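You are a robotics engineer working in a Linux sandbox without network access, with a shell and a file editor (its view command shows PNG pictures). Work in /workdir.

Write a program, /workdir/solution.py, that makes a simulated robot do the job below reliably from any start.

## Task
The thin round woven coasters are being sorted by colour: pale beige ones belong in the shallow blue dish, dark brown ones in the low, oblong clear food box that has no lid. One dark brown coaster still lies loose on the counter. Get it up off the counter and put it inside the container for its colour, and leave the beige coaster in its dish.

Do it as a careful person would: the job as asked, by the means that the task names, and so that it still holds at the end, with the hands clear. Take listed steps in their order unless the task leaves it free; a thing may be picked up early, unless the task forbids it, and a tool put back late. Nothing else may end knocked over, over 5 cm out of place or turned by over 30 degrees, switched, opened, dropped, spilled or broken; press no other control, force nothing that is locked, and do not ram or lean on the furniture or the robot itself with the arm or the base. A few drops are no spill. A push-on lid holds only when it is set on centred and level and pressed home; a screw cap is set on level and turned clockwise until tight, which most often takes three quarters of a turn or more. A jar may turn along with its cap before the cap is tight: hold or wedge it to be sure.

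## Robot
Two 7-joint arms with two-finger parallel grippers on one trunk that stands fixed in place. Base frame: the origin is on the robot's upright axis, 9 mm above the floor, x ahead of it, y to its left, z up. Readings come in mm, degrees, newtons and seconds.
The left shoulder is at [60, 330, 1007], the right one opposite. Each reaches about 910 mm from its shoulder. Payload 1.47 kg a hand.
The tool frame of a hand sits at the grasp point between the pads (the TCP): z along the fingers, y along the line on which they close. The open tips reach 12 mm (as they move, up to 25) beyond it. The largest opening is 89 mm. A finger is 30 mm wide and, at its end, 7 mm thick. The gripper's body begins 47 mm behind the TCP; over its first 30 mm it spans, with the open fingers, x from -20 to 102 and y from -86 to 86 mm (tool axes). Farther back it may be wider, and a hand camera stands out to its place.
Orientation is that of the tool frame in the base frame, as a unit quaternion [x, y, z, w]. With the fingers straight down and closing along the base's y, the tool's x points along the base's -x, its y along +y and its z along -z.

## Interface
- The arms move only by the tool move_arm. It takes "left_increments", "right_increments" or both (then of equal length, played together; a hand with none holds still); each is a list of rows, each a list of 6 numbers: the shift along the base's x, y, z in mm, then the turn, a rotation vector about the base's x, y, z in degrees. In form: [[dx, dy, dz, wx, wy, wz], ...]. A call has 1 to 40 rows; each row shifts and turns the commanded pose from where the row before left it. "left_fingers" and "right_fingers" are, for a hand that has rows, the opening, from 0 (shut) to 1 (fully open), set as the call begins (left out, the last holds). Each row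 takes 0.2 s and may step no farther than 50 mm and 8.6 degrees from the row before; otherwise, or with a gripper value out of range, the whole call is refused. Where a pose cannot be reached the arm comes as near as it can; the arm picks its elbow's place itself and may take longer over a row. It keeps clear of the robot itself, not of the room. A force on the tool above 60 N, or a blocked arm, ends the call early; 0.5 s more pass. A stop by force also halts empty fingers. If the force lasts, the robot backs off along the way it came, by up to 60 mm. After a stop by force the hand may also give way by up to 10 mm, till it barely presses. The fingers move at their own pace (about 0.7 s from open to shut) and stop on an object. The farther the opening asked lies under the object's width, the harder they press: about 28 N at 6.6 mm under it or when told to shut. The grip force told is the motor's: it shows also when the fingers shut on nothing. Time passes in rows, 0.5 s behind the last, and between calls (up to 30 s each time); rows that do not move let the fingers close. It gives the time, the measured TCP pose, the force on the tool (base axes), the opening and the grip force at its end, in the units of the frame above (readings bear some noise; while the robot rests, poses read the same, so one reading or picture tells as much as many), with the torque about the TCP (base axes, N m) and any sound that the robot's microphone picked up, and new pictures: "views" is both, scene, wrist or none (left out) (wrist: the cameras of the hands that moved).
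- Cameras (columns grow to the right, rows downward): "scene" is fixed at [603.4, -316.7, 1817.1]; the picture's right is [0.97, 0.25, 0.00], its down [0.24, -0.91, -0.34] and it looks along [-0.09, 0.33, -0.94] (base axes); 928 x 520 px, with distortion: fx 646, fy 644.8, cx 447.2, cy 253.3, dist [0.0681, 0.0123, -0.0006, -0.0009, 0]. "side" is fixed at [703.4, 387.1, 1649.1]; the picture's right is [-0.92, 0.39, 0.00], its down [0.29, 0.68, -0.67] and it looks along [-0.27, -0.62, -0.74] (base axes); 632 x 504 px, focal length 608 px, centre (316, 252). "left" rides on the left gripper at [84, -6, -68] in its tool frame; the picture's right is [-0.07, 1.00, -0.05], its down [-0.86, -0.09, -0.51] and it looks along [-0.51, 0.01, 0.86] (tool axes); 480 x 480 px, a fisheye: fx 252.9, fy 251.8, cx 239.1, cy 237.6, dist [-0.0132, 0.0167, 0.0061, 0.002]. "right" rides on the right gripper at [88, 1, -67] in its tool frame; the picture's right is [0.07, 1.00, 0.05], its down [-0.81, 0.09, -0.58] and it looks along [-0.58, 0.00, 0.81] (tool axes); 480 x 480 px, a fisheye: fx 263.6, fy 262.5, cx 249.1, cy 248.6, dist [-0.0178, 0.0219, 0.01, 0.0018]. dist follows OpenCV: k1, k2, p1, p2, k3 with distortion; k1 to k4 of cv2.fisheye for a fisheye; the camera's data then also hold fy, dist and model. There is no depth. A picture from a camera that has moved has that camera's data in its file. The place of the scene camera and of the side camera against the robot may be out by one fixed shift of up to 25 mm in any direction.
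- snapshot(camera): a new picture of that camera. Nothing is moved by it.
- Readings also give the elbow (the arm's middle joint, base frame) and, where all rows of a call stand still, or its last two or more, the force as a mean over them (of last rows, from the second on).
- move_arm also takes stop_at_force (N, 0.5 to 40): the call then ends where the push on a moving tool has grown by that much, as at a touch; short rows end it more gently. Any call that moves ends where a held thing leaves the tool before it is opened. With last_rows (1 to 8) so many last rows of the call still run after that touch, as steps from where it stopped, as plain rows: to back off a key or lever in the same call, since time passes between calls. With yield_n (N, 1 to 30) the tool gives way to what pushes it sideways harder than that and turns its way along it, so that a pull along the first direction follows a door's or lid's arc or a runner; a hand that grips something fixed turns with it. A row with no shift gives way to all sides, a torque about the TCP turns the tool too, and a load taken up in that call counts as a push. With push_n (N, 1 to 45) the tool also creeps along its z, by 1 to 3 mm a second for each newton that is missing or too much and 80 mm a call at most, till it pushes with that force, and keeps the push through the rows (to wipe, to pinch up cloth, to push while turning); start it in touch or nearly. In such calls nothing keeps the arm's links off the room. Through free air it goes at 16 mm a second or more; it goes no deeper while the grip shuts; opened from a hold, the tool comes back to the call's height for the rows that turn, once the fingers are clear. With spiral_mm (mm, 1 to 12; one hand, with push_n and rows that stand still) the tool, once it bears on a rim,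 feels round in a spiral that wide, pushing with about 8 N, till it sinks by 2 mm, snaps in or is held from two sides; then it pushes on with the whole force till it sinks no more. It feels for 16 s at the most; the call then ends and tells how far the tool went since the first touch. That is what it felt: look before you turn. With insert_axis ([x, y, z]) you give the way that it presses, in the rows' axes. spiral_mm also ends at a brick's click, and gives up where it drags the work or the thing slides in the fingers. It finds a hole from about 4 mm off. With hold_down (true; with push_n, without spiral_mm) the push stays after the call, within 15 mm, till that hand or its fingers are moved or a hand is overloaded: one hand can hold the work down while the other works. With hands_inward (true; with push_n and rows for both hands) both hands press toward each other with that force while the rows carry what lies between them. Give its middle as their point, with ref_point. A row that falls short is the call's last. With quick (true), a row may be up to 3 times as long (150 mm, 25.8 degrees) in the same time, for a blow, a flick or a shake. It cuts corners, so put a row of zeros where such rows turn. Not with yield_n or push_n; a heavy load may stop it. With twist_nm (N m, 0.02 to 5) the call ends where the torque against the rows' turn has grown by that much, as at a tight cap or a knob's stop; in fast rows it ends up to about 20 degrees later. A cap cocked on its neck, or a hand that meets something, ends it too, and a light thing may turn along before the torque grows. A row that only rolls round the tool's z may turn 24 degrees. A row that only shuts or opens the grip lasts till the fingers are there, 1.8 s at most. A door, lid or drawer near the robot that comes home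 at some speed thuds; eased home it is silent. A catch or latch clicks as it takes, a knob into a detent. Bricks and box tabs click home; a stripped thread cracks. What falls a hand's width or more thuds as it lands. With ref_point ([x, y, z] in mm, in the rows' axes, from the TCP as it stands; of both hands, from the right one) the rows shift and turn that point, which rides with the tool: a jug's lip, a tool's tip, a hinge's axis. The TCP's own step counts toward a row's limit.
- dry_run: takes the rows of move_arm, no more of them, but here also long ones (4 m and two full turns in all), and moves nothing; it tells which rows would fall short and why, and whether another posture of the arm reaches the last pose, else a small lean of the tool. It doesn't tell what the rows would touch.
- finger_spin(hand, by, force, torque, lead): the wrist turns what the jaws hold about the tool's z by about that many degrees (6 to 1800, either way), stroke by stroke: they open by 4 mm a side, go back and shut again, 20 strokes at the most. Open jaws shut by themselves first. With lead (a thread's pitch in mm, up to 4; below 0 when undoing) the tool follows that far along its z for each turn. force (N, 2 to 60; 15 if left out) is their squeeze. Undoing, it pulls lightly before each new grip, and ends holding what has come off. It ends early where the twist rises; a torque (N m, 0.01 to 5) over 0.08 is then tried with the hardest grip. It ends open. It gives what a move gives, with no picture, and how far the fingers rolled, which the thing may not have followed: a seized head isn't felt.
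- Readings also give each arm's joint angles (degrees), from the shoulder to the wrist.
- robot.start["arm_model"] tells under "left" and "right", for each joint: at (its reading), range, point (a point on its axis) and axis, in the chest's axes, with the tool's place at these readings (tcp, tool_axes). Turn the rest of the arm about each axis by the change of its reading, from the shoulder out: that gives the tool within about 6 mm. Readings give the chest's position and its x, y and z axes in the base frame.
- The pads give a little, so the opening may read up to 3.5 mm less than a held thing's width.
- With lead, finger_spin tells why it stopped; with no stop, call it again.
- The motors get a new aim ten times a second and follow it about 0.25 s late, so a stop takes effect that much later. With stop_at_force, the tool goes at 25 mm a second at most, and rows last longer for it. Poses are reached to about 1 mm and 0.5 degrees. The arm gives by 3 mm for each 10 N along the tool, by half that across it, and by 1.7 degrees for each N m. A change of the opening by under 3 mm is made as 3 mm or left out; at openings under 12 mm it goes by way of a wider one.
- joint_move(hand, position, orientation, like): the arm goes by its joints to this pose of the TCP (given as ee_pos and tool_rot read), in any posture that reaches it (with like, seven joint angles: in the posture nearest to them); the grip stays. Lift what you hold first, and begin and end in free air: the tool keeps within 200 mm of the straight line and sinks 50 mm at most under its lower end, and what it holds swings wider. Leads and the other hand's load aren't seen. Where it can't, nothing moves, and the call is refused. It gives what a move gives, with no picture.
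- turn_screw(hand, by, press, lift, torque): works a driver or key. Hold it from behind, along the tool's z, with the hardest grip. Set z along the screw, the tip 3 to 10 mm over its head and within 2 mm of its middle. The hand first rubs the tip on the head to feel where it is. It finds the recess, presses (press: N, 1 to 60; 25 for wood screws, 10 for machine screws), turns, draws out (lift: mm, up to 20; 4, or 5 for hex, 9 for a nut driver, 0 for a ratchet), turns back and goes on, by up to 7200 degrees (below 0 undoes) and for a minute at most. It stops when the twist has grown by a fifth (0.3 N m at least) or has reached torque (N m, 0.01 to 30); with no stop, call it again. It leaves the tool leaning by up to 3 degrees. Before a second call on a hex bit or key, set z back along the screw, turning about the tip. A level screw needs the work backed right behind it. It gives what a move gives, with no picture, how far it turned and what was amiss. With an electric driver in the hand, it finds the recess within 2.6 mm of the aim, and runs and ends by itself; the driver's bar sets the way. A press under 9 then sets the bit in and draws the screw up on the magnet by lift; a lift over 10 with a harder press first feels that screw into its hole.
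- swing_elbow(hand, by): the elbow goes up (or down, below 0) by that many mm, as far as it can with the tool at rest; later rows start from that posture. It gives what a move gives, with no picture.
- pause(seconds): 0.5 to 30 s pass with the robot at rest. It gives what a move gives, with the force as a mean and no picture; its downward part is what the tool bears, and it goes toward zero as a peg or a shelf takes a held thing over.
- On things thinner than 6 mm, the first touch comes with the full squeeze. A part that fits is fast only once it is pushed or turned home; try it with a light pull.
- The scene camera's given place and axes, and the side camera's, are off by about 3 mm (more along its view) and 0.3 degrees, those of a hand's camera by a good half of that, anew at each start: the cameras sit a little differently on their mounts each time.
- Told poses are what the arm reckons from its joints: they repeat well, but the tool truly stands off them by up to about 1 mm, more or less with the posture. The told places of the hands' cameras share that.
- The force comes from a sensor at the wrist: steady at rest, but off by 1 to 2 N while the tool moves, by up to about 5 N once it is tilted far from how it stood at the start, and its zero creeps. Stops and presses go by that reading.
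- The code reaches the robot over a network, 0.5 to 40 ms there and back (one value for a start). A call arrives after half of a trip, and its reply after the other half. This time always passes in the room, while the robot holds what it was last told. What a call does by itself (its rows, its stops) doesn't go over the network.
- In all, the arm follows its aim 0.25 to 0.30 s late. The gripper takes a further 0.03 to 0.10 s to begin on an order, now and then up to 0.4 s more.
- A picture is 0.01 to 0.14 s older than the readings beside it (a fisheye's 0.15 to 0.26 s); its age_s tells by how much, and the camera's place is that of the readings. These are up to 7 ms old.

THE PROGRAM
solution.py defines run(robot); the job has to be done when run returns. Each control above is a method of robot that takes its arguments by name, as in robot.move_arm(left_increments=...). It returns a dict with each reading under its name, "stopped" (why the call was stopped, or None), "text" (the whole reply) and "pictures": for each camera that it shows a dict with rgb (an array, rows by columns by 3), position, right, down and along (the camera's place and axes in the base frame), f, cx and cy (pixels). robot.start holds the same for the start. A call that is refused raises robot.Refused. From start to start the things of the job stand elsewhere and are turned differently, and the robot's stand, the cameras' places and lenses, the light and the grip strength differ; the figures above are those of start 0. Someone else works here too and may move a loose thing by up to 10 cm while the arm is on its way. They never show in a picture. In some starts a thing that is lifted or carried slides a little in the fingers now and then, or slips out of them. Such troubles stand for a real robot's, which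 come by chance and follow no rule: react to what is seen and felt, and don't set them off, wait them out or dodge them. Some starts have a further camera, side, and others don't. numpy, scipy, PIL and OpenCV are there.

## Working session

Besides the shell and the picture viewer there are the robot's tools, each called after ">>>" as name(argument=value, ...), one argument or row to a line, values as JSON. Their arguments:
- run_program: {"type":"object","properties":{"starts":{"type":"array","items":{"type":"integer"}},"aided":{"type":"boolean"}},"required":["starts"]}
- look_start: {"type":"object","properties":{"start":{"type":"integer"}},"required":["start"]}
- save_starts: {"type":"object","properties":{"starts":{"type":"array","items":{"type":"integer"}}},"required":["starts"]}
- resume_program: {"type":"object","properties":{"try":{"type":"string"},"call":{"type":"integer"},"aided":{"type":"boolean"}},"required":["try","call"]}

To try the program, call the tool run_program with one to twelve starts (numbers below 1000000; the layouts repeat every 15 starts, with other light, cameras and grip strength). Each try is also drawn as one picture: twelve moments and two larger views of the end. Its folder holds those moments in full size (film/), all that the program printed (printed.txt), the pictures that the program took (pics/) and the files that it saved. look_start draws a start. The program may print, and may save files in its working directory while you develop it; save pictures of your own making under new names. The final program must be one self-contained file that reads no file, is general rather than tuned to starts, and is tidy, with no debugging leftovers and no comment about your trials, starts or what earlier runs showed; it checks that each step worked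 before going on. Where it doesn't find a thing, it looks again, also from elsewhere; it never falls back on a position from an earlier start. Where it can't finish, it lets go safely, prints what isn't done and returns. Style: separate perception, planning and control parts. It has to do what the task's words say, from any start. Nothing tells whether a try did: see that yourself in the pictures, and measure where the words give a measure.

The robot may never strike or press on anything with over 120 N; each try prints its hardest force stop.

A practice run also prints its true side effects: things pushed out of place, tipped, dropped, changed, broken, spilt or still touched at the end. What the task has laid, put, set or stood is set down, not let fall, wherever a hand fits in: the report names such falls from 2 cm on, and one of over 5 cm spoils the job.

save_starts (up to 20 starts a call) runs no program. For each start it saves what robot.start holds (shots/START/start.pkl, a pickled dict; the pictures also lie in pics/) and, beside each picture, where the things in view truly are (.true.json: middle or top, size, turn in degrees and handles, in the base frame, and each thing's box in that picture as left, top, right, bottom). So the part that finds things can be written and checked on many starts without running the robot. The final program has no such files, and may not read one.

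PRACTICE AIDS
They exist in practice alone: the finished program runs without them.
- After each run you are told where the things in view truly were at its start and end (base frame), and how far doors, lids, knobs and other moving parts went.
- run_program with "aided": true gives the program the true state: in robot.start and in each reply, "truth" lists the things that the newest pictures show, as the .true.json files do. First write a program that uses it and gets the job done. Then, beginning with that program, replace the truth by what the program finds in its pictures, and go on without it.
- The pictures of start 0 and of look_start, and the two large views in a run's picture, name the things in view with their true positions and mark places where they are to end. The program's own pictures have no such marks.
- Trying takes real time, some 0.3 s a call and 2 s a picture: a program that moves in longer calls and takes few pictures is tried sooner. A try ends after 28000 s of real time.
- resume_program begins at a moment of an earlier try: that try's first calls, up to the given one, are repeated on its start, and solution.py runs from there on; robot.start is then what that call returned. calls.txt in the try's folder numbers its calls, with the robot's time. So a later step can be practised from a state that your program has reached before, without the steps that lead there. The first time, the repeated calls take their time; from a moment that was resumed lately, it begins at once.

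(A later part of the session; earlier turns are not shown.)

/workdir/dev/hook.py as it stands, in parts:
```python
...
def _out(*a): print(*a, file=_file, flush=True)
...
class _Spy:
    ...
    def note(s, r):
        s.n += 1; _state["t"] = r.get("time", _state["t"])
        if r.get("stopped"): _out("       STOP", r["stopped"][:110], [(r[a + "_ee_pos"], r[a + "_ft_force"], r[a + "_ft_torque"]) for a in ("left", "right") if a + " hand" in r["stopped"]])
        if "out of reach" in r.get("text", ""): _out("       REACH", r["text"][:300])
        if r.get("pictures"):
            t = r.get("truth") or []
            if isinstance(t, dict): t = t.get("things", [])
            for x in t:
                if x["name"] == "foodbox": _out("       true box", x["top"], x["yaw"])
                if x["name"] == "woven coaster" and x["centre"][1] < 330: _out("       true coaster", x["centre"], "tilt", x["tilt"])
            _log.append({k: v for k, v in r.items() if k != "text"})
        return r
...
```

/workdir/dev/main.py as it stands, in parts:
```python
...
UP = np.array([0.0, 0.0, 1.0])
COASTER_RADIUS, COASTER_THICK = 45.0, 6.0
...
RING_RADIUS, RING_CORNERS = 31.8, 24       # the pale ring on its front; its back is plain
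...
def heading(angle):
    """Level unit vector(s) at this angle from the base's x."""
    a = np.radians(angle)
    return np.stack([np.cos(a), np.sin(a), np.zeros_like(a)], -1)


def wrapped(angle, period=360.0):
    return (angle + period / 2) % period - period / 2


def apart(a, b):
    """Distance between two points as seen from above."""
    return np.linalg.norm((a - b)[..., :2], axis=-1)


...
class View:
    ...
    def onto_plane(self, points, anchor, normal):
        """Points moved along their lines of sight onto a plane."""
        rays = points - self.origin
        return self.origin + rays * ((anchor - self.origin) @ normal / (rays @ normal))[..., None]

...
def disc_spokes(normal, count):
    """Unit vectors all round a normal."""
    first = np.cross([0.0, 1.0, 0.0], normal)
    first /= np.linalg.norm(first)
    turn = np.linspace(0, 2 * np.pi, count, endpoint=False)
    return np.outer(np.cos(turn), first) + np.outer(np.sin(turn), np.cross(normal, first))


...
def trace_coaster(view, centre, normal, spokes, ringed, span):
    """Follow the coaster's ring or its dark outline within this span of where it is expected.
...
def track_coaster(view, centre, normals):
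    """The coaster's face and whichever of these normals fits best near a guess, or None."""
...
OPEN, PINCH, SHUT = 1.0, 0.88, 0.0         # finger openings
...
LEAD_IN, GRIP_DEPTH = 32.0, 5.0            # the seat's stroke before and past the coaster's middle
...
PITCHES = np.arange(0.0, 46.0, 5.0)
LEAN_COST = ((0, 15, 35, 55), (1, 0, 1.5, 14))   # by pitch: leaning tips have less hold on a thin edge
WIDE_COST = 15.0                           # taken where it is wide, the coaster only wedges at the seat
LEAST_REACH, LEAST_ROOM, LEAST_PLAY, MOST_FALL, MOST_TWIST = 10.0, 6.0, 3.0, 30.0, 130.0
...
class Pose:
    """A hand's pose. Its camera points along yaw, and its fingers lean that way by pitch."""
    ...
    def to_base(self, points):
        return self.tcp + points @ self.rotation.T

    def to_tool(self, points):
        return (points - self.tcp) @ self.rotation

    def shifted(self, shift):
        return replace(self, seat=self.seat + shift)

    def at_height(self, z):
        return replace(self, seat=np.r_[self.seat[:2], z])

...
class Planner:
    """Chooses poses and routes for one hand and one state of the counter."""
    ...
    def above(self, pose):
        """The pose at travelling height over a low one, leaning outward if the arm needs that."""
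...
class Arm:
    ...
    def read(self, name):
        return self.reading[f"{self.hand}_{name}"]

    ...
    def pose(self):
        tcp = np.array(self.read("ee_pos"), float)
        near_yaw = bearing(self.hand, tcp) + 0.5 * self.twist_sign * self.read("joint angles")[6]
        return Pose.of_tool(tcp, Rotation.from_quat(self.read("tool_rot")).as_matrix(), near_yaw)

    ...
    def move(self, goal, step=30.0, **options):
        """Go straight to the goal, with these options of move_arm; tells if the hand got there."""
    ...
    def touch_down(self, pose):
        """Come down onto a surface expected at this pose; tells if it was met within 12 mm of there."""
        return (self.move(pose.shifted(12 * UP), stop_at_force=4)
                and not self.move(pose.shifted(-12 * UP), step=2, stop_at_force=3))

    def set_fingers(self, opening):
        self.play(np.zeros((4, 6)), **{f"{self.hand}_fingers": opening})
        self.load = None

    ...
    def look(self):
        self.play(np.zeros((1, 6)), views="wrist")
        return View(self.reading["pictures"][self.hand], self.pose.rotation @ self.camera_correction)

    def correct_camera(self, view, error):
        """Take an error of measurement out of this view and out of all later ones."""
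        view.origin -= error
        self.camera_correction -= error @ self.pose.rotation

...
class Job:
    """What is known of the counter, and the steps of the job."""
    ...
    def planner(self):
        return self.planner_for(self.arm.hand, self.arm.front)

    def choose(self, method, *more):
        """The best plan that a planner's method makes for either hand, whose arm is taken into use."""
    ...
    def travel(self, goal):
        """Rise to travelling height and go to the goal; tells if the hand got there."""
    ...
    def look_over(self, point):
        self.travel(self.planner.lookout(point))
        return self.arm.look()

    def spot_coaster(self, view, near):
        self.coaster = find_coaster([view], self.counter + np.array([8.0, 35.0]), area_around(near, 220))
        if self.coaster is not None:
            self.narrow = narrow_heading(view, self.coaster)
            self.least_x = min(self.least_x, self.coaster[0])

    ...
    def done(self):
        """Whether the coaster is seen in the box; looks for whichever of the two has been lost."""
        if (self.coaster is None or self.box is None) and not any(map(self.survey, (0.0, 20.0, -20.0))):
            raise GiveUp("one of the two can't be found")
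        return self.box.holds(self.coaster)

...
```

```bash
cd /workdir && cat > dev/creep.py <<'E'

# ---- development: watch how the coaster moves in the fingers for several ways of gripping
VARIANTS = __VARIANTS__
def _free_fit(view, pose, face, normal):
    for span in (6.0, 3.0, 2.5):
        sp = disc_spokes(normal, 120)
        r, _ = trace_coaster(view, face, normal, sp, True, span)
        ok = np.isfinite(r)
        if ok.sum() < 50: return None
        marks = (face + sp * r[:, None])[ok]
        def nn(x): return Rotation.from_rotvec([x[3], x[4], 0], degrees=True).apply(normal)
        f = least_squares(lambda x: np.linalg.norm(view.onto_plane(marks, x[:3], nn(x)) - x[:3], axis=1) - RING_RADIUS, np.r_[face, 0, 0], loss="cauchy", f_scale=0.5)
        face, normal = f.x[:3], nn(f.x)
    return face, normal
def _rel(pose, fn):
    if fn is None: return np.full(5, np.nan)
    A = np.column_stack([heading(pose.yaw), heading(pose.yaw + 90), UP])
    return np.r_[(fn[0] - pose.seat) @ A, np.degrees((fn[1] @ A)[:2])]
def _carry_out(s):
    s.done()
    for pitch, depth, lift, off in VARIANTS:
        for _ in range(3):
            globals()["LEAN_COST"] = ((pitch - 10, pitch, pitch + 10), (60, 0, 60))
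            globals()["WIDE_COST"] = 100
            if s.coaster is None: s.done()
            grasp = s.choose(Planner.grasps); arm = s.arm
            was = s.coaster
            s.travel(s.planner.above(grasp)); s.spot_coaster(arm.look(), was)
            if s.coaster is None or apart(was, s.coaster) > 8: continue
            yaw = grasp.yaw + wrapped(s.narrow - grasp.yaw, 22.5) + off
            grasp = Pose(np.r_[s.coaster[:2], s.counter] + LEAD_IN * heading(yaw), yaw, grasp.pitch)
            if not arm.touch_down(grasp): continue
            view, touch = arm.look(), arm.pose
            face, _ = track_coaster(view, s.coaster, [UP]) or (None, None)
            if face is None or apart(face, s.coaster) > 7:
                s.spot_coaster(s.look_over(touch.seat), touch.seat); continue
            break
        s.counter, s.counter_felt = touch.seat[2], True
        arm.correct_camera(view, (face[2] - COASTER_THICK - s.counter) * UP)
        at = replace(grasp, seat=face - depth * heading(yaw)).at_height(s.counter + 0.9)
        arm.move(touch.shifted(0.9 * UP)); arm.move(at, step=4)
        f0 = arm.read("ft_force")[2]
        if lift != 0.9: arm.move(at.at_height(s.counter + lift))
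        arm.set_fingers(PINCH)
        msg = f"GRIP p{grasp.pitch:.0f} depth {depth} lift {lift} off {off} w {arm.read('width')} f {arm.read('finger_force')} fz {arm.read('ft_force')[2]-f0:.1f} z {arm.pose.seat[2]-s.counter:.1f}"
        arm.move(at.shifted(14 * UP))
        last = arm.pose.to_tool(arm.pose.seat + depth * heading(yaw) + 5 * UP), UP @ arm.pose.rotation
        first = None
        for k in range(__LOOKS__):
            if not arm.holding: msg += " | LOST"; break
            v = arm.look(); pose = arm.pose
            if not arm.holding: msg += " | LOST"; break
            fn = _free_fit(v, pose, pose.to_base(last[0]), pose.rotation @ last[1])
            if fn: last = pose.to_tool(fn[0]), fn[1] @ pose.rotation
            r = _rel(pose, fn)[[0, 2, 3, 4]]
            msg += " | " + " ".join(f"{x:.1f}" for x in (r if first is None else r - first))
            if first is None: first = r
            __BETWEEN__
        _out(msg)
        arm.move(at.shifted(1 * UP)); arm.set_fingers(OPEN)
        s.spot_coaster(s.look_over(at.seat), at.seat)
Job.carry_out = _carry_out
E
cat > dev/mk_creep.sh <<'E'
cat dev/main.py dev/hook.py dev/creep.py | sed "s/__VARIANTS__/$1/; s/__LOOKS__/$2/; s/__BETWEEN__/$3/" > solution.py
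E
sh dev/mk_creep.sh "[(30,5,0.9,0),(30,5,-1,0),(30,1,-1,0),(15,5,0.9,0),(15,5,-1,0),(30,5,0.9,0),(30,5,-1,0),(30,1,-1,0)]" 6 "arm.play([[0,0,6,0,0,0]]*2+[[0,0,-6,0,0,0]]*2)"
```

```text
(no output)
```

>>> run_program(
  starts=[26,56,12,0],
  aided=true,
)

```text
start 26: the program ran to its end; ended at 303 s after 222 calls; force stops 0; side effects: none; picture: runs/031_start26/film.png
truly, at the start (base frame, mm): woven coaster middle [679.0, 104.0, 931.0], turned -176.0 degrees; foodbox top [711.0, -35.0, 932.0], turned -180.0 degrees; food box middle [711.0, -35.0, 960.0], turned -180.0 degrees
truly, at the end (base frame, mm): woven coaster middle [611.0, 146.0, 931.0], turned 179.0 degrees; foodbox top [711.0, -35.0, 932.0], turned -180.0 degrees
The dark coaster lies in the food box.

start 56: the program ran to its end; ended at 313 s after 205 calls; force stops 0; side effects: none; picture: runs/031_start56/film.png
truly, at the start (base frame, mm): woven coaster middle [679.0, 104.0, 931.0], turned -176.0 degrees; foodbox top [711.0, -35.0, 932.0], turned -180.0 degrees; food box middle [711.0, -35.0, 960.0], turned -180.0 degrees
truly, at the end (base frame, mm): woven coaster middle [674.0, 108.0, 931.0], turned -172.0 degrees; foodbox top [711.0, -35.0, 932.0], turned -180.0 degrees
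The dark coaster lies in the food box.

start 12: the program ran to its end; ended at 299 s after 219 calls; force stops 0; side effects: none; picture: runs/031_start12/film.png
truly, at the start (base frame, mm): woven coaster middle [625.0, 212.0, 932.0], turned -180.0 degrees; foodbox top [624.0, -13.0, 933.0], turned -150.0 degrees; food box middle [624.0, -13.0, 961.0], turned -150.0 degrees
truly, at the end (base frame, mm): woven coaster middle [620.0, 222.0, 932.0], turned 176.0 degrees; foodbox top [624.0, -13.0, 933.0], turned -150.0 degrees; back left burner knob middle [541.0, -511.0, 837.0], turned to 0.0 degrees (shut 0.0, open 180.0)
truly, parts that move: back left burner knob turns from 0 (shut) to 180 (open) degrees: 0 at the start, 0 to 0 on the way, 0 at the end
The dark coaster lies in the food box.

start 0: the program ran to its end; ended at 336 s after 233 calls; force stops 0; side effects: none; picture: runs/031_start0/film.png
truly, at the start (base frame, mm): woven coaster middle [762.0, -27.0, 914.0], turned -79.0 degrees; foodbox top [571.0, -172.0, 915.0], turned 126.0 degrees; food box middle [571.0, -172.0, 944.0], turned 126.0 degrees
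truly, at the end (base frame, mm): woven coaster middle [770.0, 55.0, 914.0], turned -78.0 degrees; foodbox top [571.0, -172.0, 915.0], turned 126.0 degrees; food box middle [571.0, -172.0, 944.0], turned 126.0 degrees
truly, parts that move: blender pulse button slides from 0 (shut) to 4 (open) mm: -0 at the start, -0 to -0 on the way, -0 at the end; blender high button slides from 0 (shut) to 4 (open) mm: -0 at the start, -0 to -0 on the way, -0 at the end
The dark coaster lies in the food box.
```

```bash
cd /workdir && for d in runs/031_*; do echo $d; grep GRIP $d/trace.txt; done
```

```text
runs/031_start0
GRIP p35 depth 5 lift 0.9 off 0 w 88.5 f 25.7 fz 1.2 z 1.3 | 2.7 4.6 0.3 -1.5 | 0.1 -0.0 -0.0 0.0 | -0.1 -0.1 0.0 0.0 | -0.0 -0.1 0.1 -0.1 | -0.1 -0.1 0.1 0.0 | -0.0 -0.2 0.1 0.0
GRIP p35 depth 5 lift -1 off 0 w 88.5 f 26.0 fz 3.4 z 0.1 | 4.8 5.6 0.9 -1.4 | 0.0 0.0 0.4 -0.1 | 0.1 0.1 0.5 -0.1 | -0.2 0.1 0.4 -0.1 | 0.1 0.2 0.4 -0.1 | 0.2 0.5 0.4 -0.1
GRIP p35 depth 1 lift -1 off 0 w 88.5 f 26.0 fz 3.2 z 0.5 | 0.1 5.3 0.6 -1.6 | -0.2 0.2 -0.1 0.1 | -0.3 0.1 -0.0 0.2 | -0.2 0.1 -0.1 0.1 | -0.1 0.2 -0.1 0.1 | -0.1 0.2 0.0 0.1
GRIP p45 depth 5 lift 0.9 off 0 w 88.9 f 26.8 fz 0.4 z 0.7 | 3.4 5.4 1.4 -3.7 | -0.1 -0.2 -0.2 -0.1 | -0.1 -0.2 0.1 -0.5 | -0.1 -0.1 0.2 -0.0 | -0.2 -0.1 -0.3 -0.0 | 0.0 -0.4 0.1 -0.4
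GRIP p35 depth 5 lift -1 off 0 w 88.5 f 26.5 fz 3.0 z 0.2 | 5.0 6.1 -0.4 0.0 | -0.5 -0.1 0.0 -0.0 | -0.4 -0.1 0.1 -0.1 | -0.6 0.1 0.1 -0.1 | -0.1 -0.2 0.0 0.0 | -0.1 -0.4 0.1 -0.1
GRIP p35 depth 5 lift 0.9 off 0 w 88.5 f 26.4 fz 2.7 z 1.7 | 3.9 4.0 0.9 0.5 | 0.1 0.1 0.0 -0.0 | 0.1 0.0 -0.1 0.0 | 0.0 -0.0 0.0 -0.1 | 0.1 0.2 -0.1 -0.1 | 0.1 0.1 -0.1 -0.1
GRIP p35 depth 5 lift -1 off 0 w 88.5 f 26.0 fz 2.8 z 0.6 | 4.1 5.5 0.8 1.0 | -0.1 -0.1 -0.1 0.1 | 0.1 -0.2 -0.0 0.1 | 0.2 -0.1 -0.2 0.0 | 0.2 -0.1 -0.0 -0.1 | 0.2 -0.0 0.0 -0.1
GRIP p35 depth 1 lift -1 off 0 w 88.5 f 26.9 fz 1.9 z 0.2 | 0.4 5.9 0.1 0.3 | 0.1 -0.1 -0.1 0.1 | -0.0 -3.4 -2.7 -0.2 | -0.0 -3.2 -2.7 -0.3 | -0.3 -3.3 -2.7 -0.3 | -0.3 -3.3 -2.6 -0.2
runs/031_start12
GRIP p30 depth 5 lift 0.9 off 0 w 88.3 f 25.7 fz 0.9 z 1.3 | 5.4 4.0 1.4 0.2 | -0.0 0.0 0.0 0.0 | -0.1 -0.0 0.0 -0.0 | -0.0 0.2 -0.0 -0.0 | -0.2 0.2 -0.0 -0.0 | -0.3 0.1 -0.0 -0.0
GRIP p30 depth 5 lift -1 off 0 w 88.3 f 26.1 fz 2.9 z 0.4 | 4.5 4.1 4.0 -0.2 | 0.3 -3.0 4.2 0.6 | 0.4 -3.1 4.3 0.6 | 0.3 -3.1 4.3 0.6 | LOST
GRIP p30 depth 1 lift -1 off 0 w 88.3 f 26.1 fz 2.4 z 0.8 | 0.4 4.5 1.7 -0.4 | -0.1 0.1 -0.0 0.0 | -0.1 0.1 -0.0 0.0 | -0.1 0.0 -0.0 -0.0 | -0.1 0.0 -0.0 0.0 | -0.1 0.1 -0.0 -0.0
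GRIP p15 depth 5 lift 0.9 off 0 w 88.3 f 26.1 fz 1.3 z 1.3 | 4.3 3.4 -0.1 -0.2 | 0.0 0.1 -0.0 0.0 | 0.1 0.2 -0.0 0.0 | 0.1 0.3 -0.0 0.0 | -0.1 0.2 -0.0 0.0 | 0.1 0.2 -0.0 0.0
GRIP p15 depth 5 lift -1 off 0 w 88.3 f 26.3 fz 3.0 z 0.7 | 4.4 4.5 0.9 -0.5 | -0.0 0.0 -0.0 0.0 | -0.0 0.1 0.0 0.0 | 0.0 -3.9 2.2 0.3 | -0.0 -4.0 2.2 0.2 | 0.0 -3.8 2.2 0.3
GRIP p30 depth 5 lift 0.9 off 0 w 88.3 f 25.7 fz 0.7 z 1.5 | 5.3 3.7 1.3 0.0 | 0.1 0.6 0.0 -0.0 | 0.0 0.4 -0.0 -0.0 | 0.2 0.4 0.0 0.0 | 0.2 0.4 -0.0 -0.0 | 0.2 0.4 0.0 0.0
GRIP p30 depth 5 lift -1 off 0 w 88.3 f 23.8 fz 3.2 z 0.7 | 3.9 5.2 1.3 -0.3 | -0.1 0.0 0.0 -0.0 | -0.1 0.0 -0.0 -0.0 | -0.1 -0.1 0.0 -0.0 | -0.1 0.0 -0.0 -0.0 | -0.2 0.0 -0.0 -0.0
GRIP p30 depth 1 lift -1 off 0 w 88.3 f 26.0 fz 3.6 z 0.7 | -0.7 5.0 1.3 -0.3 | -0.1 0.1 -0.0 -0.0 | -0.1 0.1 -0.1 -0.0 | -0.1 0.1 -0.0 -0.0 | -0.1 0.1 -0.0 0.0 | -0.1 0.1 -0.0 -0.0
runs/031_start26
GRIP p30 depth 5 lift 0.9 off 0 w 88.3 f 23.6 fz 1.1 z 1.6 | 4.5 4.3 0.3 0.5 | 0.1 -0.1 0.1 0.1 | 0.1 -0.0 -0.0 0.0 | -0.1 0.0 0.1 0.1 | -0.1 -0.0 0.1 0.0 | 0.0 0.1 0.0 0.0
GRIP p30 depth 5 lift -1 off 0 w 88.3 f 23.2 fz 4.5 z 0.4 | 4.6 5.4 0.5 0.6 | -0.0 -0.0 0.0 -0.0 | 0.1 -0.0 0.0 0.0 | 0.2 -0.2 0.1 -0.0 | -0.0 -0.3 0.1 -0.0 | 0.2 -0.4 -0.0 0.0
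GRIP p30 depth 1 lift -1 off 0 w 88.3 f 23.6 fz 3.2 z 0.4 | 0.7 5.1 0.6 0.3 | -0.1 -0.1 -0.0 -0.0 | 0.1 0.3 -0.0 -0.1 | 0.0 0.3 -0.0 0.0 | 0.0 0.3 -0.0 -0.0 | 0.1 0.0 -0.1 -0.0
GRIP p15 depth 5 lift 0.9 off 0 w 88.3 f 23.6 fz 0.3 z 1.2 | 5.4 4.8 0.3 0.0 | LOST
GRIP p15 depth 5 lift -1 off 0 w 88.3 f 21.8 fz 3.3 z 0.6 | 4.9 5.3 0.4 0.2 | -0.0 0.3 -0.0 -0.0 | -0.1 -0.6 -2.2 -0.0 | -0.1 -0.6 -2.2 -0.0 | -0.0 -0.6 -2.3 -0.0 | -0.1 -0.7 -2.2 -0.0
GRIP p30 depth 5 lift 0.9 off 0 w 88.3 f 23.2 fz 1.2 z 1.1 | 5.0 4.5 0.6 -0.1 | 0.0 0.1 -0.1 0.1 | -0.2 0.2 -0.0 0.2 | -0.3 0.2 0.0 0.1 | -0.3 0.1 0.1 0.2 | -0.4 0.2 -0.0 0.2
GRIP p30 depth 5 lift -1 off 0 w 88.3 f 23.4 fz 3.7 z 0.2 | 4.3 5.1 -1.5 0.2 | -0.0 0.1 -0.1 -0.1 | 0.0 0.2 -0.2 -0.1 | -0.0 0.0 -0.0 -0.0 | -0.0 -0.0 -0.1 -0.0 | -0.2 0.1 -0.0 -0.1
GRIP p30 depth 1 lift -1 off 0 w 88.3 f 21.4 fz 3.0 z 0.5 | 0.7 5.7 0.1 0.2 | -0.0 -0.1 0.0 0.0 | -0.1 -0.0 0.0 0.0 | -0.0 0.0 -0.0 0.1 | -0.1 0.0 -0.0 0.1 | -0.1 -0.0 0.1 0.1
runs/031_start56
GRIP p30 depth 5 lift 0.9 off 0 w 88.6 f 25.8 fz 0.4 z 0.8 | 5.3 4.6 1.6 0.6 | -0.0 -0.0 -0.0 -0.0 | 0.1 -0.0 0.1 -0.1 | 0.0 0.1 -0.0 -0.0 | -0.0 -0.0 0.0 -0.0 | 0.1 -0.0 0.0 -0.0
GRIP p30 depth 5 lift -1 off 0 w 88.6 f 26.0 fz 4.0 z 0.6 | 4.3 5.3 1.4 0.4 | -0.0 -0.1 0.0 -0.0 | 0.1 -0.1 0.0 0.0 | 0.1 -0.2 0.0 -0.1 | 0.2 0.1 0.1 0.0 | 0.7 -0.1 0.0 0.0
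GRIP p30 depth 1 lift -1 off 0 w 88.6 f 26.2 fz 2.6 z 0.7 | 1.2 4.5 1.7 0.2 | 0.1 -0.0 0.0 -0.0 | -0.1 0.1 -0.0 0.0 | -0.0 0.3 -0.0 -0.0 | 0.1 0.3 0.0 0.0 | -0.3 0.2 -0.1 -0.0
GRIP p15 depth 5 lift 0.9 off 0 w 88.6 f 25.5 fz 0.5 z 2.1 | 5.2 3.3 0.6 0.9 | -0.0 0.1 0.0 -0.0 | 0.1 -0.0 0.0 -0.0 | 0.1 0.1 0.0 -0.0 | 0.1 0.1 0.0 -0.0 | 0.1 0.2 0.0 -0.0
GRIP p15 depth 5 lift -1 off 0 w 88.6 f 23.1 fz 2.0 z 0.6 | 5.2 4.6 0.8 0.2 | 0.0 0.1 -0.0 -0.0 | 0.0 0.0 -0.0 -0.0 | -0.1 0.1 -0.0 -0.0 | 0.0 0.1 -0.0 -0.0 | -0.0 0.1 -0.0 -0.0
GRIP p30 depth 5 lift 0.9 off 0 w 88.6 f 25.8 fz 0.6 z 1.0 | 4.2 4.6 1.1 0.2 | -0.1 -0.0 0.1 -0.0 | LOST
GRIP p30 depth 5 lift -1 off 0 w 88.6 f 22.9 fz 3.9 z 0.4 | 4.4 4.7 1.4 0.3 | -0.1 0.1 -0.1 0.1 | -0.1 0.2 -0.0 -0.0 | -0.0 0.2 -0.0 -0.0 | 0.0 0.1 0.0 0.0 | -0.1 0.1 -0.0 -0.0
GRIP p30 depth 1 lift -1 off 0 w 88.6 f 26.0 fz 3.2 z 0.7 | LOST
```

```bash
cd /workdir && wc -l dev/main.py && sed -n 1,420p dev/main.py
```

```text
1083 dev/main.py
"""Put the loose dark brown coaster into the clear food box.

The coaster is about as wide as the open jaws, and not quite round. The fingertips are set on the
counter beside it, slid over it where it is narrowest, and closed on its edge. The hand then lowers
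it into the box with the jaws along the box's length. A coaster that lies too far off or too close
to something else for that is first pushed along the counter to a better place.

Lengths are in mm and angles in degrees, in the base frame unless said otherwise.
"""
from contextlib import suppress
from dataclasses import dataclass, replace
from functools import cached_property
from itertools import product

import cv2
import numpy as np
from scipy.optimize import least_squares
from scipy.spatial.transform import Rotation

UP = np.array([0.0, 0.0, 1.0])

COASTER_RADIUS, COASTER_THICK = 45.0, 6.0
OUTLINE_RADIUS, OUTLINE_CORNERS = 44.0, 20   # the coaster as it shows in pictures
RING_RADIUS, RING_CORNERS = 31.8, 24       # the pale ring on its front; its back is plain
NARROW_EVERY = 22.5                        # the angle between the headings at which it fits in the jaws
BOX_HALF = np.array([80.0, 55.0])          # outside half length and half width
BOX_HEIGHT, BOX_WALL, BOX_FLOOR, BOX_CORNER = 65.0, 3.0, 4.0, 16.0
DISH_HEIGHT, DISH_OVERHANG = 30.0, 12.0    # the rim's height, and how far it juts out past the foot

WORK_AREA = (480.0, 1120.0, -500.0, 600.0)  # x from, x to, y from, y to
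WORK_HEIGHTS = np.arange(860.0, 1001.0, 35.0)


def heading(angle):
    """Level unit vector(s) at this angle from the base's x."""
    a = np.radians(angle)
    return np.stack([np.cos(a), np.sin(a), np.zeros_like(a)], -1)


def wrapped(angle, period=360.0):
    return (angle + period / 2) % period - period / 2


def apart(a, b):
    """Distance between two points as seen from above."""
    return np.linalg.norm((a - b)[..., :2], axis=-1)


def best(scored):
    """Of pairs of a score and an option, the option that scores highest; None if there is none."""
    return max(scored, key=lambda pair: pair[0], default=(0, None))[1]


# ------------------------------------------------------------------------------------------
# Perception
# ------------------------------------------------------------------------------------------

@dataclass(frozen=True, eq=False)
class Box:
    """The food box: the middle of its underside, and the heading of its length."""
    centre: np.ndarray
    yaw: float

    @cached_property
    def axes(self):
        return np.column_stack([heading(self.yaw), heading(self.yaw + 90), UP])

    def outside_by(self, points):
        """How far points lie outside the wall as seen from above; below 0 inside."""
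        q = np.abs(((points - self.centre) @ self.axes)[..., :2]) - BOX_HALF + BOX_CORNER
        return np.linalg.norm(np.maximum(q, 0), axis=-1) + np.minimum(q.max(-1), 0) - BOX_CORNER

    def distance(self, points, hollow=False):
        """Distance of points from the box as a block, or from its wall alone."""
        aside = self.outside_by(points)
        if hollow:
            aside = np.maximum(aside, -BOX_WALL - aside)
        above = points[..., 2] - self.centre[2] - BOX_HEIGHT
        return np.hypot(np.maximum(aside, 0), np.maximum(above, 0))

    def holds(self, coaster):
        return self.outside_by(coaster) < -20 and coaster[2] < self.centre[2] + BOX_HEIGHT - 15


class View:
    """A picture with its camera model."""

    def __init__(self, picture, correction=0.0):
        self.origin = np.array(picture["position"], float) + correction
        u, _, vt = np.linalg.svd(np.array([picture[k] for k in ("right", "down", "along")], float))
        self.axes = u @ vt
        self.focal = np.array([picture["f"], picture.get("fy", picture["f"])], float)
        self.middle = np.array([picture["cx"], picture["cy"]], float)
        self.fisheye = picture.get("model") == "fisheye"
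        self.dist = np.r_[np.array(picture.get("dist", []), float), np.zeros(5)][:5]
        rgb = np.asarray(picture["rgb"], np.float32) + 8.0
        self.light = np.log(rgb[..., :2].mean(-1))
        self.blueness = np.log(rgb[..., 2] / rgb[..., 0])
        self.redness = np.log(rgb[..., 0] / rgb[..., 1])

    def project(self, points):
        q = (points - self.origin) @ self.axes.T
        k = self.dist
        if self.fisheye:
            r = np.hypot(q[..., 0], q[..., 1]) + 1e-9
            t = np.arctan2(r, q[..., 2])
            xy = q[..., :2] * (t * np.polyval(np.r_[k[3::-1], 1.0], t * t) / r)[..., None]
            seen = t < 1.0
        else:
            x, y = (q[..., i] / np.maximum(q[..., 2], 1.0) for i in (0, 1))
            r2 = x * x + y * y
            gain = 1 + r2 * (k[0] + r2 * (k[1] + r2 * k[4]))
            xy = np.stack([x * gain + 2 * k[2] * x * y + k[3] * (r2 + 2 * x * x),
                           y * gain + k[2] * (r2 + 2 * y * y) + 2 * k[3] * x * y], -1)
            seen = r2 < 2.0
        pixels = xy * self.focal + self.middle
        pixels[~seen] = -10.0
        return pixels.astype(np.float32)

    def sample(self, image, points):
        """The image at a two-dimensional array of points; NaN where they are out of view."""
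        return cv2.remap(image, self.project(points), None, cv2.INTER_LINEAR,
                         borderMode=cv2.BORDER_CONSTANT, borderValue=np.nan)

    def onto_plane(self, points, anchor, normal):
        """Points moved along their lines of sight onto a plane."""
        rays = points - self.origin
        return self.origin + rays * ((anchor - self.origin) @ normal / (rays @ normal))[..., None]

    def pixel_size(self, point):
        return np.linalg.norm(point - self.origin) / self.focal[0]


def area_around(point, half):
    return (point[0] - half, point[0] + half, point[1] - half, point[1] + half)


def plane_grid(area, z, step):
    x, y = np.meshgrid(np.arange(area[0], area[1], step), np.arange(area[2], area[3], step))
    return np.stack([x, y, np.full_like(x, z)], -1)


def disc_spokes(normal, count):
    """Unit vectors all round a normal."""
    first = np.cross([0.0, 1.0, 0.0], normal)
    first /= np.linalg.norm(first)
    turn = np.linspace(0, 2 * np.pi, count, endpoint=False)
    return np.outer(np.cos(turn), first) + np.outer(np.sin(turn), np.cross(normal, first))


def crest(response):
    """For each row: the place of its highest hump, as a fractional index, and its height."""
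    response = np.nan_to_num(response, nan=-1.0)
    index, height = np.arange(response.shape[1]), response.max(1)
    near = np.abs(index - response.argmax(1)[:, None]) <= 8
    weight = np.maximum(response - 0.5 * height[:, None], 0) * near + 1e-9
    return weight @ index / weight.sum(1), height


def trace_coaster(view, centre, normal, spokes, ringed, span):
    """Follow the coaster's ring or its dark outline within this span of where it is expected.

    Gives for each spoke the radius seen (NaN if none), and the step from the upper face to its level.
    """
    radius, gap, thick = (RING_RADIUS, 16, 0.0) if ringed else (OUTLINE_RADIUS, 5, COASTER_THICK)
    steps = -thick * np.outer(spokes @ (view.origin - centre) > radius, normal)   # the near, lower edge
    radii = radius + 0.25 * np.arange(-4 * span - gap, 4 * span + gap + 1)
    lines = (centre + steps)[:, None] + spokes[:, None] * radii[:, None]
    profile = cv2.GaussianBlur(view.sample(np.exp(view.light), lines), (13, 1), 3.0)
    inner, outer = profile[:, :-2 * gap], profile[:, 2 * gap:]
    if ringed:
        place, height = crest(profile[:, gap:-gap] / np.maximum(inner, outer) - 1)
    else:
        place, height = crest((outer - inner) / outer[:, -1:] * (inner[:, :1] < 0.7 * outer[:, -1:]))
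    return np.where(height > 0.08, radii[gap] + 0.25 * place, np.nan), steps


def fit_coaster(view, centre, normal, ringed):
    """Fit the coaster near a guess, by its ring or by its dark outline.

    Gives the middle of its upper face, and the share of the circle that fits.
    """
    spokes = disc_spokes(normal, 72)
    radius = RING_RADIUS if ringed else OUTLINE_RADIUS
    for span in (7.0, 3.0, 2.5):
        radii, steps = trace_coaster(view, centre, normal, spokes, ringed, span)
        seen = np.isfinite(radii)
        if seen.sum() < 24:
            return centre, 0.0
        marks = (centre + steps + spokes * radii[:, None])[seen]

        def misfit(middle):
            anchors = middle + steps[seen]
            return np.linalg.norm(view.onto_plane(marks, anchors, normal) - anchors, axis=1) - radius

        fit = least_squares(misfit, centre, loss="cauchy", f_scale=0.5, max_nfev=30)
        centre = fit.x
    return centre, np.sum(np.abs(fit.fun) < max(0.6, 0.5 * view.pixel_size(centre))) / len(spokes)


def narrow_heading(view, face):
    """A heading along which the level coaster is narrowest, from the corners of its outline and ring."""
    angles = np.arange(0.0, 360.0, 1.5)
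    phases = []
    for ringed, corners in ((False, OUTLINE_CORNERS), (True, RING_CORNERS)):
        radii, _ = trace_coaster(view, face, UP, heading(angles), ringed, 3.0)
        half_side = len(angles) // (2 * corners)
        bulge = np.clip(radii - (np.roll(radii, half_side) + np.roll(radii, -half_side)) / 2, -0.6, 0.6)
        phases.append(np.angle(np.nansum(bulge * np.exp(1j * corners * np.radians(angles))), deg=True))
    return (2 * phases[0] - phases[1] + 180) / 360 * NARROW_EVERY


def coaster_candidates(view, z, area, ringed, step=2.0):
    """Scored places on a level plane that look like a dark disc, with a pale ring or without."""
    r = np.hypot(*np.meshgrid(*[np.arange(-52, 52.1, step)] * 2))
    disc = r < 52
    template = 0.6 * (r > COASTER_RADIUS) + ringed * np.exp(-0.5 * ((r - RING_RADIUS) / 2.5) ** 2)
    template = ((template - template[disc].mean()) * disc).astype(np.float32)
    window = (disc / disc.sum()).astype(np.float32)
    grid = plane_grid(area, z, step)
    image = np.nan_to_num(view.sample(view.light, grid) - np.median(view.light))
    image = cv2.GaussianBlur(image, (0, 0), 0.8)
    variance = cv2.filter2D(image * image, -1, window) - cv2.filter2D(image, -1, window) ** 2
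    score = cv2.filter2D(image, -1, template) / np.sqrt(
        (np.maximum(variance, 0) + 0.005) * disc.sum() * (template ** 2).sum())
    peaks = (score == cv2.dilate(score, np.ones((15, 15)))) & (score > (0.35 if ringed else 0.6))
    return list(zip(score[peaks], grid[peaks]))


def find_coaster(views, heights, area):
    """The middle of the dark coaster's upper face, or None."""
    for ringed, view in product((True, False), views):
        candidates = [c for z in heights for c in coaster_candidates(view, z, area, ringed)]
        for _, guess in sorted(candidates, key=lambda c: -c[0])[:5]:
            centre, share = fit_coaster(view, guess, UP, ringed)
            if share > 0.6:
                return centre
    return None


def track_coaster(view, centre, normals):
    """The coaster's face and whichever of these normals fits best near a guess, or None."""
    for ringed in (True, False):
        fits = [(*fit_coaster(view, centre, normal, ringed), normal) for normal in normals]
        found = best((share, (face, normal)) for face, share, normal in fits if share > 0.5)
        if found:
            return found
    return None


def box_silhouette(box, eye):
    """Points and outward normals on the box's outline as seen from the eye.

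    A wall seen from outside ends at its foot, one seen from inside at its rim.
    """
    points, normals = [], []
    for axis, sign in product((0, 1), (1, -1)):
        normal = sign * box.axes[:, axis]
        middle = box.centre + BOX_HALF[axis] * normal
        if (eye - middle) @ normal < 0:
            middle = middle + BOX_HEIGHT * UP
        along = np.linspace(-1, 1, 24) * (BOX_HALF[1 - axis] - BOX_CORNER)
        points.append(middle + np.outer(along, box.axes[:, 1 - axis]))
        normals.append(np.tile(normal, (len(along), 1)))
    return np.array(points), np.array(normals)


def wall_marks(view, box, span):
    """Where the clear plastic's blue tint ends near each point of the box's outline.

    Gives the points, by wall, and which of them were seen clear of anything dark or vivid.
    """
    points, normals = box_silhouette(box, view.origin)
    gap = int(max(4, 3 * view.pixel_size(box.centre)))
    offsets = 0.5 * np.arange(-2 * span - gap, 2 * span + gap + 1)
    lines = points.reshape(-1, 1, 3) + normals.reshape(-1, 1, 3) * offsets[:, None]
    blueness, light = (view.sample(cv2.GaussianBlur(image, (0, 0), 1.0), lines)
                       for image in (view.blueness, view.light))
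    place, height = crest(blueness[:, :-2 * gap] - blueness[:, 2 * gap:])
    seen = (height > 0.035) & (height < 0.3) & (light.min(1) > np.percentile(np.nan_to_num(light), 70) - 0.7)
    return points + normals * (offsets[gap] + 0.5 * place).reshape(4, -1, 1), seen.reshape(4, -1)


def fit_box(view, box, height_weight=0.15):
    """Fit the box's outline near a guess: the box, and the share of the outline that fits."""
    for span in (8.0, 5.0, 3.0):
        marks, seen = wall_marks(view, box, span)
        if seen.sum() < 24:
            return box, 0.0
        rays = marks[seen] - view.origin

        def misfit(change):
            points = marks[seen] + rays * change[2] / rays[:, 2:]
            return Box(box.centre + change[:3], box.yaw + change[3]).outside_by(points)

        fit = least_squares(lambda change: np.r_[misfit(change), height_weight * change[2]],
                            np.zeros(4), loss="cauchy", f_scale=1.0, max_nfev=30)
        box = Box(box.centre + fit.x[:3], box.yaw + fit.x[3])
    return box, np.sum(np.abs(fit.fun[:-1]) < max(1.5, view.pixel_size(box.centre))) / seen.size


def box_candidates(view, z, area, step=2.5):
    """Places and headings, best first, where four edges enclose a paler, bluer patch."""
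    middle = np.array([np.mean(area[:2]), np.mean(area[2:])])
    half = np.hypot(area[1] - area[0], area[3] - area[2]) / 2 + 100
    grid = plane_grid(area_around(middle, half), z, step)
    vivid = np.abs(view.blueness - np.median(view.blueness)) > 0.5
    blueness = np.where(vivid, np.nan, view.blueness).astype(np.float32)
    levels = [cv2.GaussianBlur(view.sample(blueness, grid + h * UP), (0, 0), 1.0)
              for h in (0, BOX_HEIGHT)]
    size = len(grid)
    along = np.arange(size) * step - half
    found = []
    for yaw in range(0, 180, 6):
        turn = cv2.getRotationMatrix2D((half / step, half / step), yaw, 1.0)
        turned = [cv2.warpAffine(level, turn, (size, size), borderValue=np.nan) for level in levels]
        eye = turn[:, :2] @ (view.origin[:2] - middle)
        walls = []
        for axis in (0, 1):
            length = int(2 * (BOX_HALF[1 - axis] - BOX_CORNER) / step)
            drops = [np.roll(level, 2, 1 - axis) - np.roll(level, -2, 1 - axis) for level in turned]
            foot, rim = (cv2.blur(np.nan_to_num(np.clip(drop, -0.1, 0.1)),
                                  (length, 1) if axis else (1, length)) for drop in drops)
            for sign in (1, -1):
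                from_outside = np.expand_dims(sign * (eye[axis] - along) > 0, axis)
                walls.append(np.roll(sign * np.where(from_outside, foot, rim),
                                     -sign * round(BOX_HALF[axis] / step), 1 - axis))
        places = np.stack(np.meshgrid(along, along), -1) @ turn[:, :2] + middle
        within = np.all((places > area[::2]) & (places < area[1::2]), axis=-1)
        score = (np.mean(walls, 0) + np.min(walls, 0)) * within
        best = np.unravel_index(score.argmax(), score.shape)
        found.append((score[best], Box(np.r_[places[best], z], float(yaw))))
    return [box for _, box in sorted(found, key=lambda f: -f[0])]


def find_box(view, z, area, *expected):
    """The share of its outline that fits and the box standing at about height z, or (0, None)."""
    fits = [fit_box(view, guess) for guess in (*expected, *box_candidates(view, z, area)[:5])]
    return max(((share, box) for box, share in fits if share > 0.5 and abs(box.centre[2] - z) < 30),
               key=lambda fit: fit[0], default=(0.0, None))


def track_box(view, box):
    """The box, half hidden by the hand, if more than one wall is seen where expected; else None."""
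    seen, share = fit_box(view, box, height_weight=20.0)
    return seen if share > 0.28 and apart(seen.centre, box.centre) < 8 else None


def agreed_box(sightings):
    """Of what find_box gave for several views, the box that they support most, or None."""
    found = [(share, box) for share, box in sightings if box]
    return best((share + sum(vote for vote, other in found if apart(other.centre, box.centre) < 45), box)
                for share, box in found)


class Clutter:
    """What else stands on the counter, as maps of the distance to it."""
    STEP = 4.0

    def __init__(self, views, box, coaster):
        self.counter = box.centre[2]
        grid = plane_grid(WORK_AREA, self.counter, self.STEP)
        coaster = box.centre if coaster is None else coaster
        nearby = np.minimum(apart(grid, coaster), apart(grid, box.centre)) < 220
        bare, red, blue = (np.zeros(grid.shape[:2], bool) for _ in range(3))
        for view in views:
            light, blueness, redness = (self.against_counter(view, image, grid, nearby)
                                        for image in (view.light, view.blueness, view.redness))
            bare |= (light > -0.6) & (np.abs(redness) < 0.1) & (blueness > -0.2) & (blueness < 0.06)
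            red |= redness > 0.18
            blue |= self.against_counter(view, view.blueness, grid + 0.9 * DISH_HEIGHT * UP, nearby) > 0.5
        on_counter = np.cumsum(bare, axis=1) * self.STEP > 100
        _, blobs, sizes, _ = cv2.connectedComponentsWithStats(blue.astype(np.uint8))
        to_dish = self.distance_map(blue & (sizes[blobs, cv2.CC_STAT_AREA] * self.STEP ** 2 > 2000), 3)
        unknown = (on_counter & ~bare & (to_dish > 50) & (apart(grid, coaster) > COASTER_RADIUS + 25)
                   & (box.outside_by(grid) > 35))
        self.maps = {"dish": to_dish, "tall": self.distance_map(unknown & red, 7),
                     "doubtful": self.distance_map(unknown, 9)}

    @staticmethod
    def against_counter(view, image, grid, nearby):
        """A colour channel on the grid, less its usual value on the nearby counter."""
        values = view.sample(cv2.GaussianBlur(image, (0, 0), 1.5), grid)
        usual = values[nearby & np.isfinite(values)]
        return values - (np.median(usual) if len(usual) else np.nan)

    def distance_map(self, mask, least):
        mask = cv2.morphologyEx(mask.astype(np.uint8), cv2.MORPH_OPEN, np.ones((least, least)))
        return np.minimum(cv2.distanceTransform(1 - mask, cv2.DIST_L2, 5), 1000) * self.STEP

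    def distance(self, kind, points):
        cells = np.rint((points[..., :2] - WORK_AREA[::2]) / self.STEP).astype(int)
        cells = np.clip(cells, 0, np.array(self.maps[kind].shape[::-1]) - 1)
        aside = self.maps[kind][cells[..., 1], cells[..., 0]]
        height = points[..., 2] - self.counter
        if kind == "dish":
            return np.hypot(aside, np.maximum(height - DISH_HEIGHT - 5, 0))
        return aside - 0.12 * height           # a tall container may widen towards its top


# ------------------------------------------------------------------------------------------
# Planning
# ------------------------------------------------------------------------------------------

SHOULDERS = {"left": np.array([60.0, 330.0, 1007.0]), "right": np.array([60.0, -330.0, 1007.0])}
UPPER_ARM, FOREARM, FOREARM_KINK, WRIST_OFFSET, TOOL_LENGTH = 298.0, 351.0, 12.7, 76.0, 247.0
SEAT = np.array([-15.0, 0.0, 12.0])        # tool frame: between the corners that take the coaster
OPEN, PINCH, SHUT = 1.0, 0.88, 0.0         # finger openings
SHUT_GROWTH = 13.0                         # how much farther the tips reach when they are shut

HOVER = BOX_HEIGHT + 18.0                  # the lowest point over the counter while travelling
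LEAD_IN, GRIP_DEPTH = 32.0, 5.0            # the seat's stroke before and past the coaster's middle
PUSH_RUN_UP, PUSH_LENGTH = 16.0, 65.0      # the shut tips' stroke before and past the coaster's edge
PITCHES = np.arange(0.0, 46.0, 5.0)
LEAN_COST = ((0, 15, 35, 55), (1, 0, 1.5, 14))   # by pitch: leaning tips have less hold on a thin edge
WIDE_COST = 15.0                           # taken where it is wide, the coaster only wedges at the seat
LEAST_REACH, LEAST_ROOM, LEAST_PLAY, MOST_FALL, MOST_TWIST = 10.0, 6.0, 3.0, 30.0, 130.0


def block(x, y, z, step):
```

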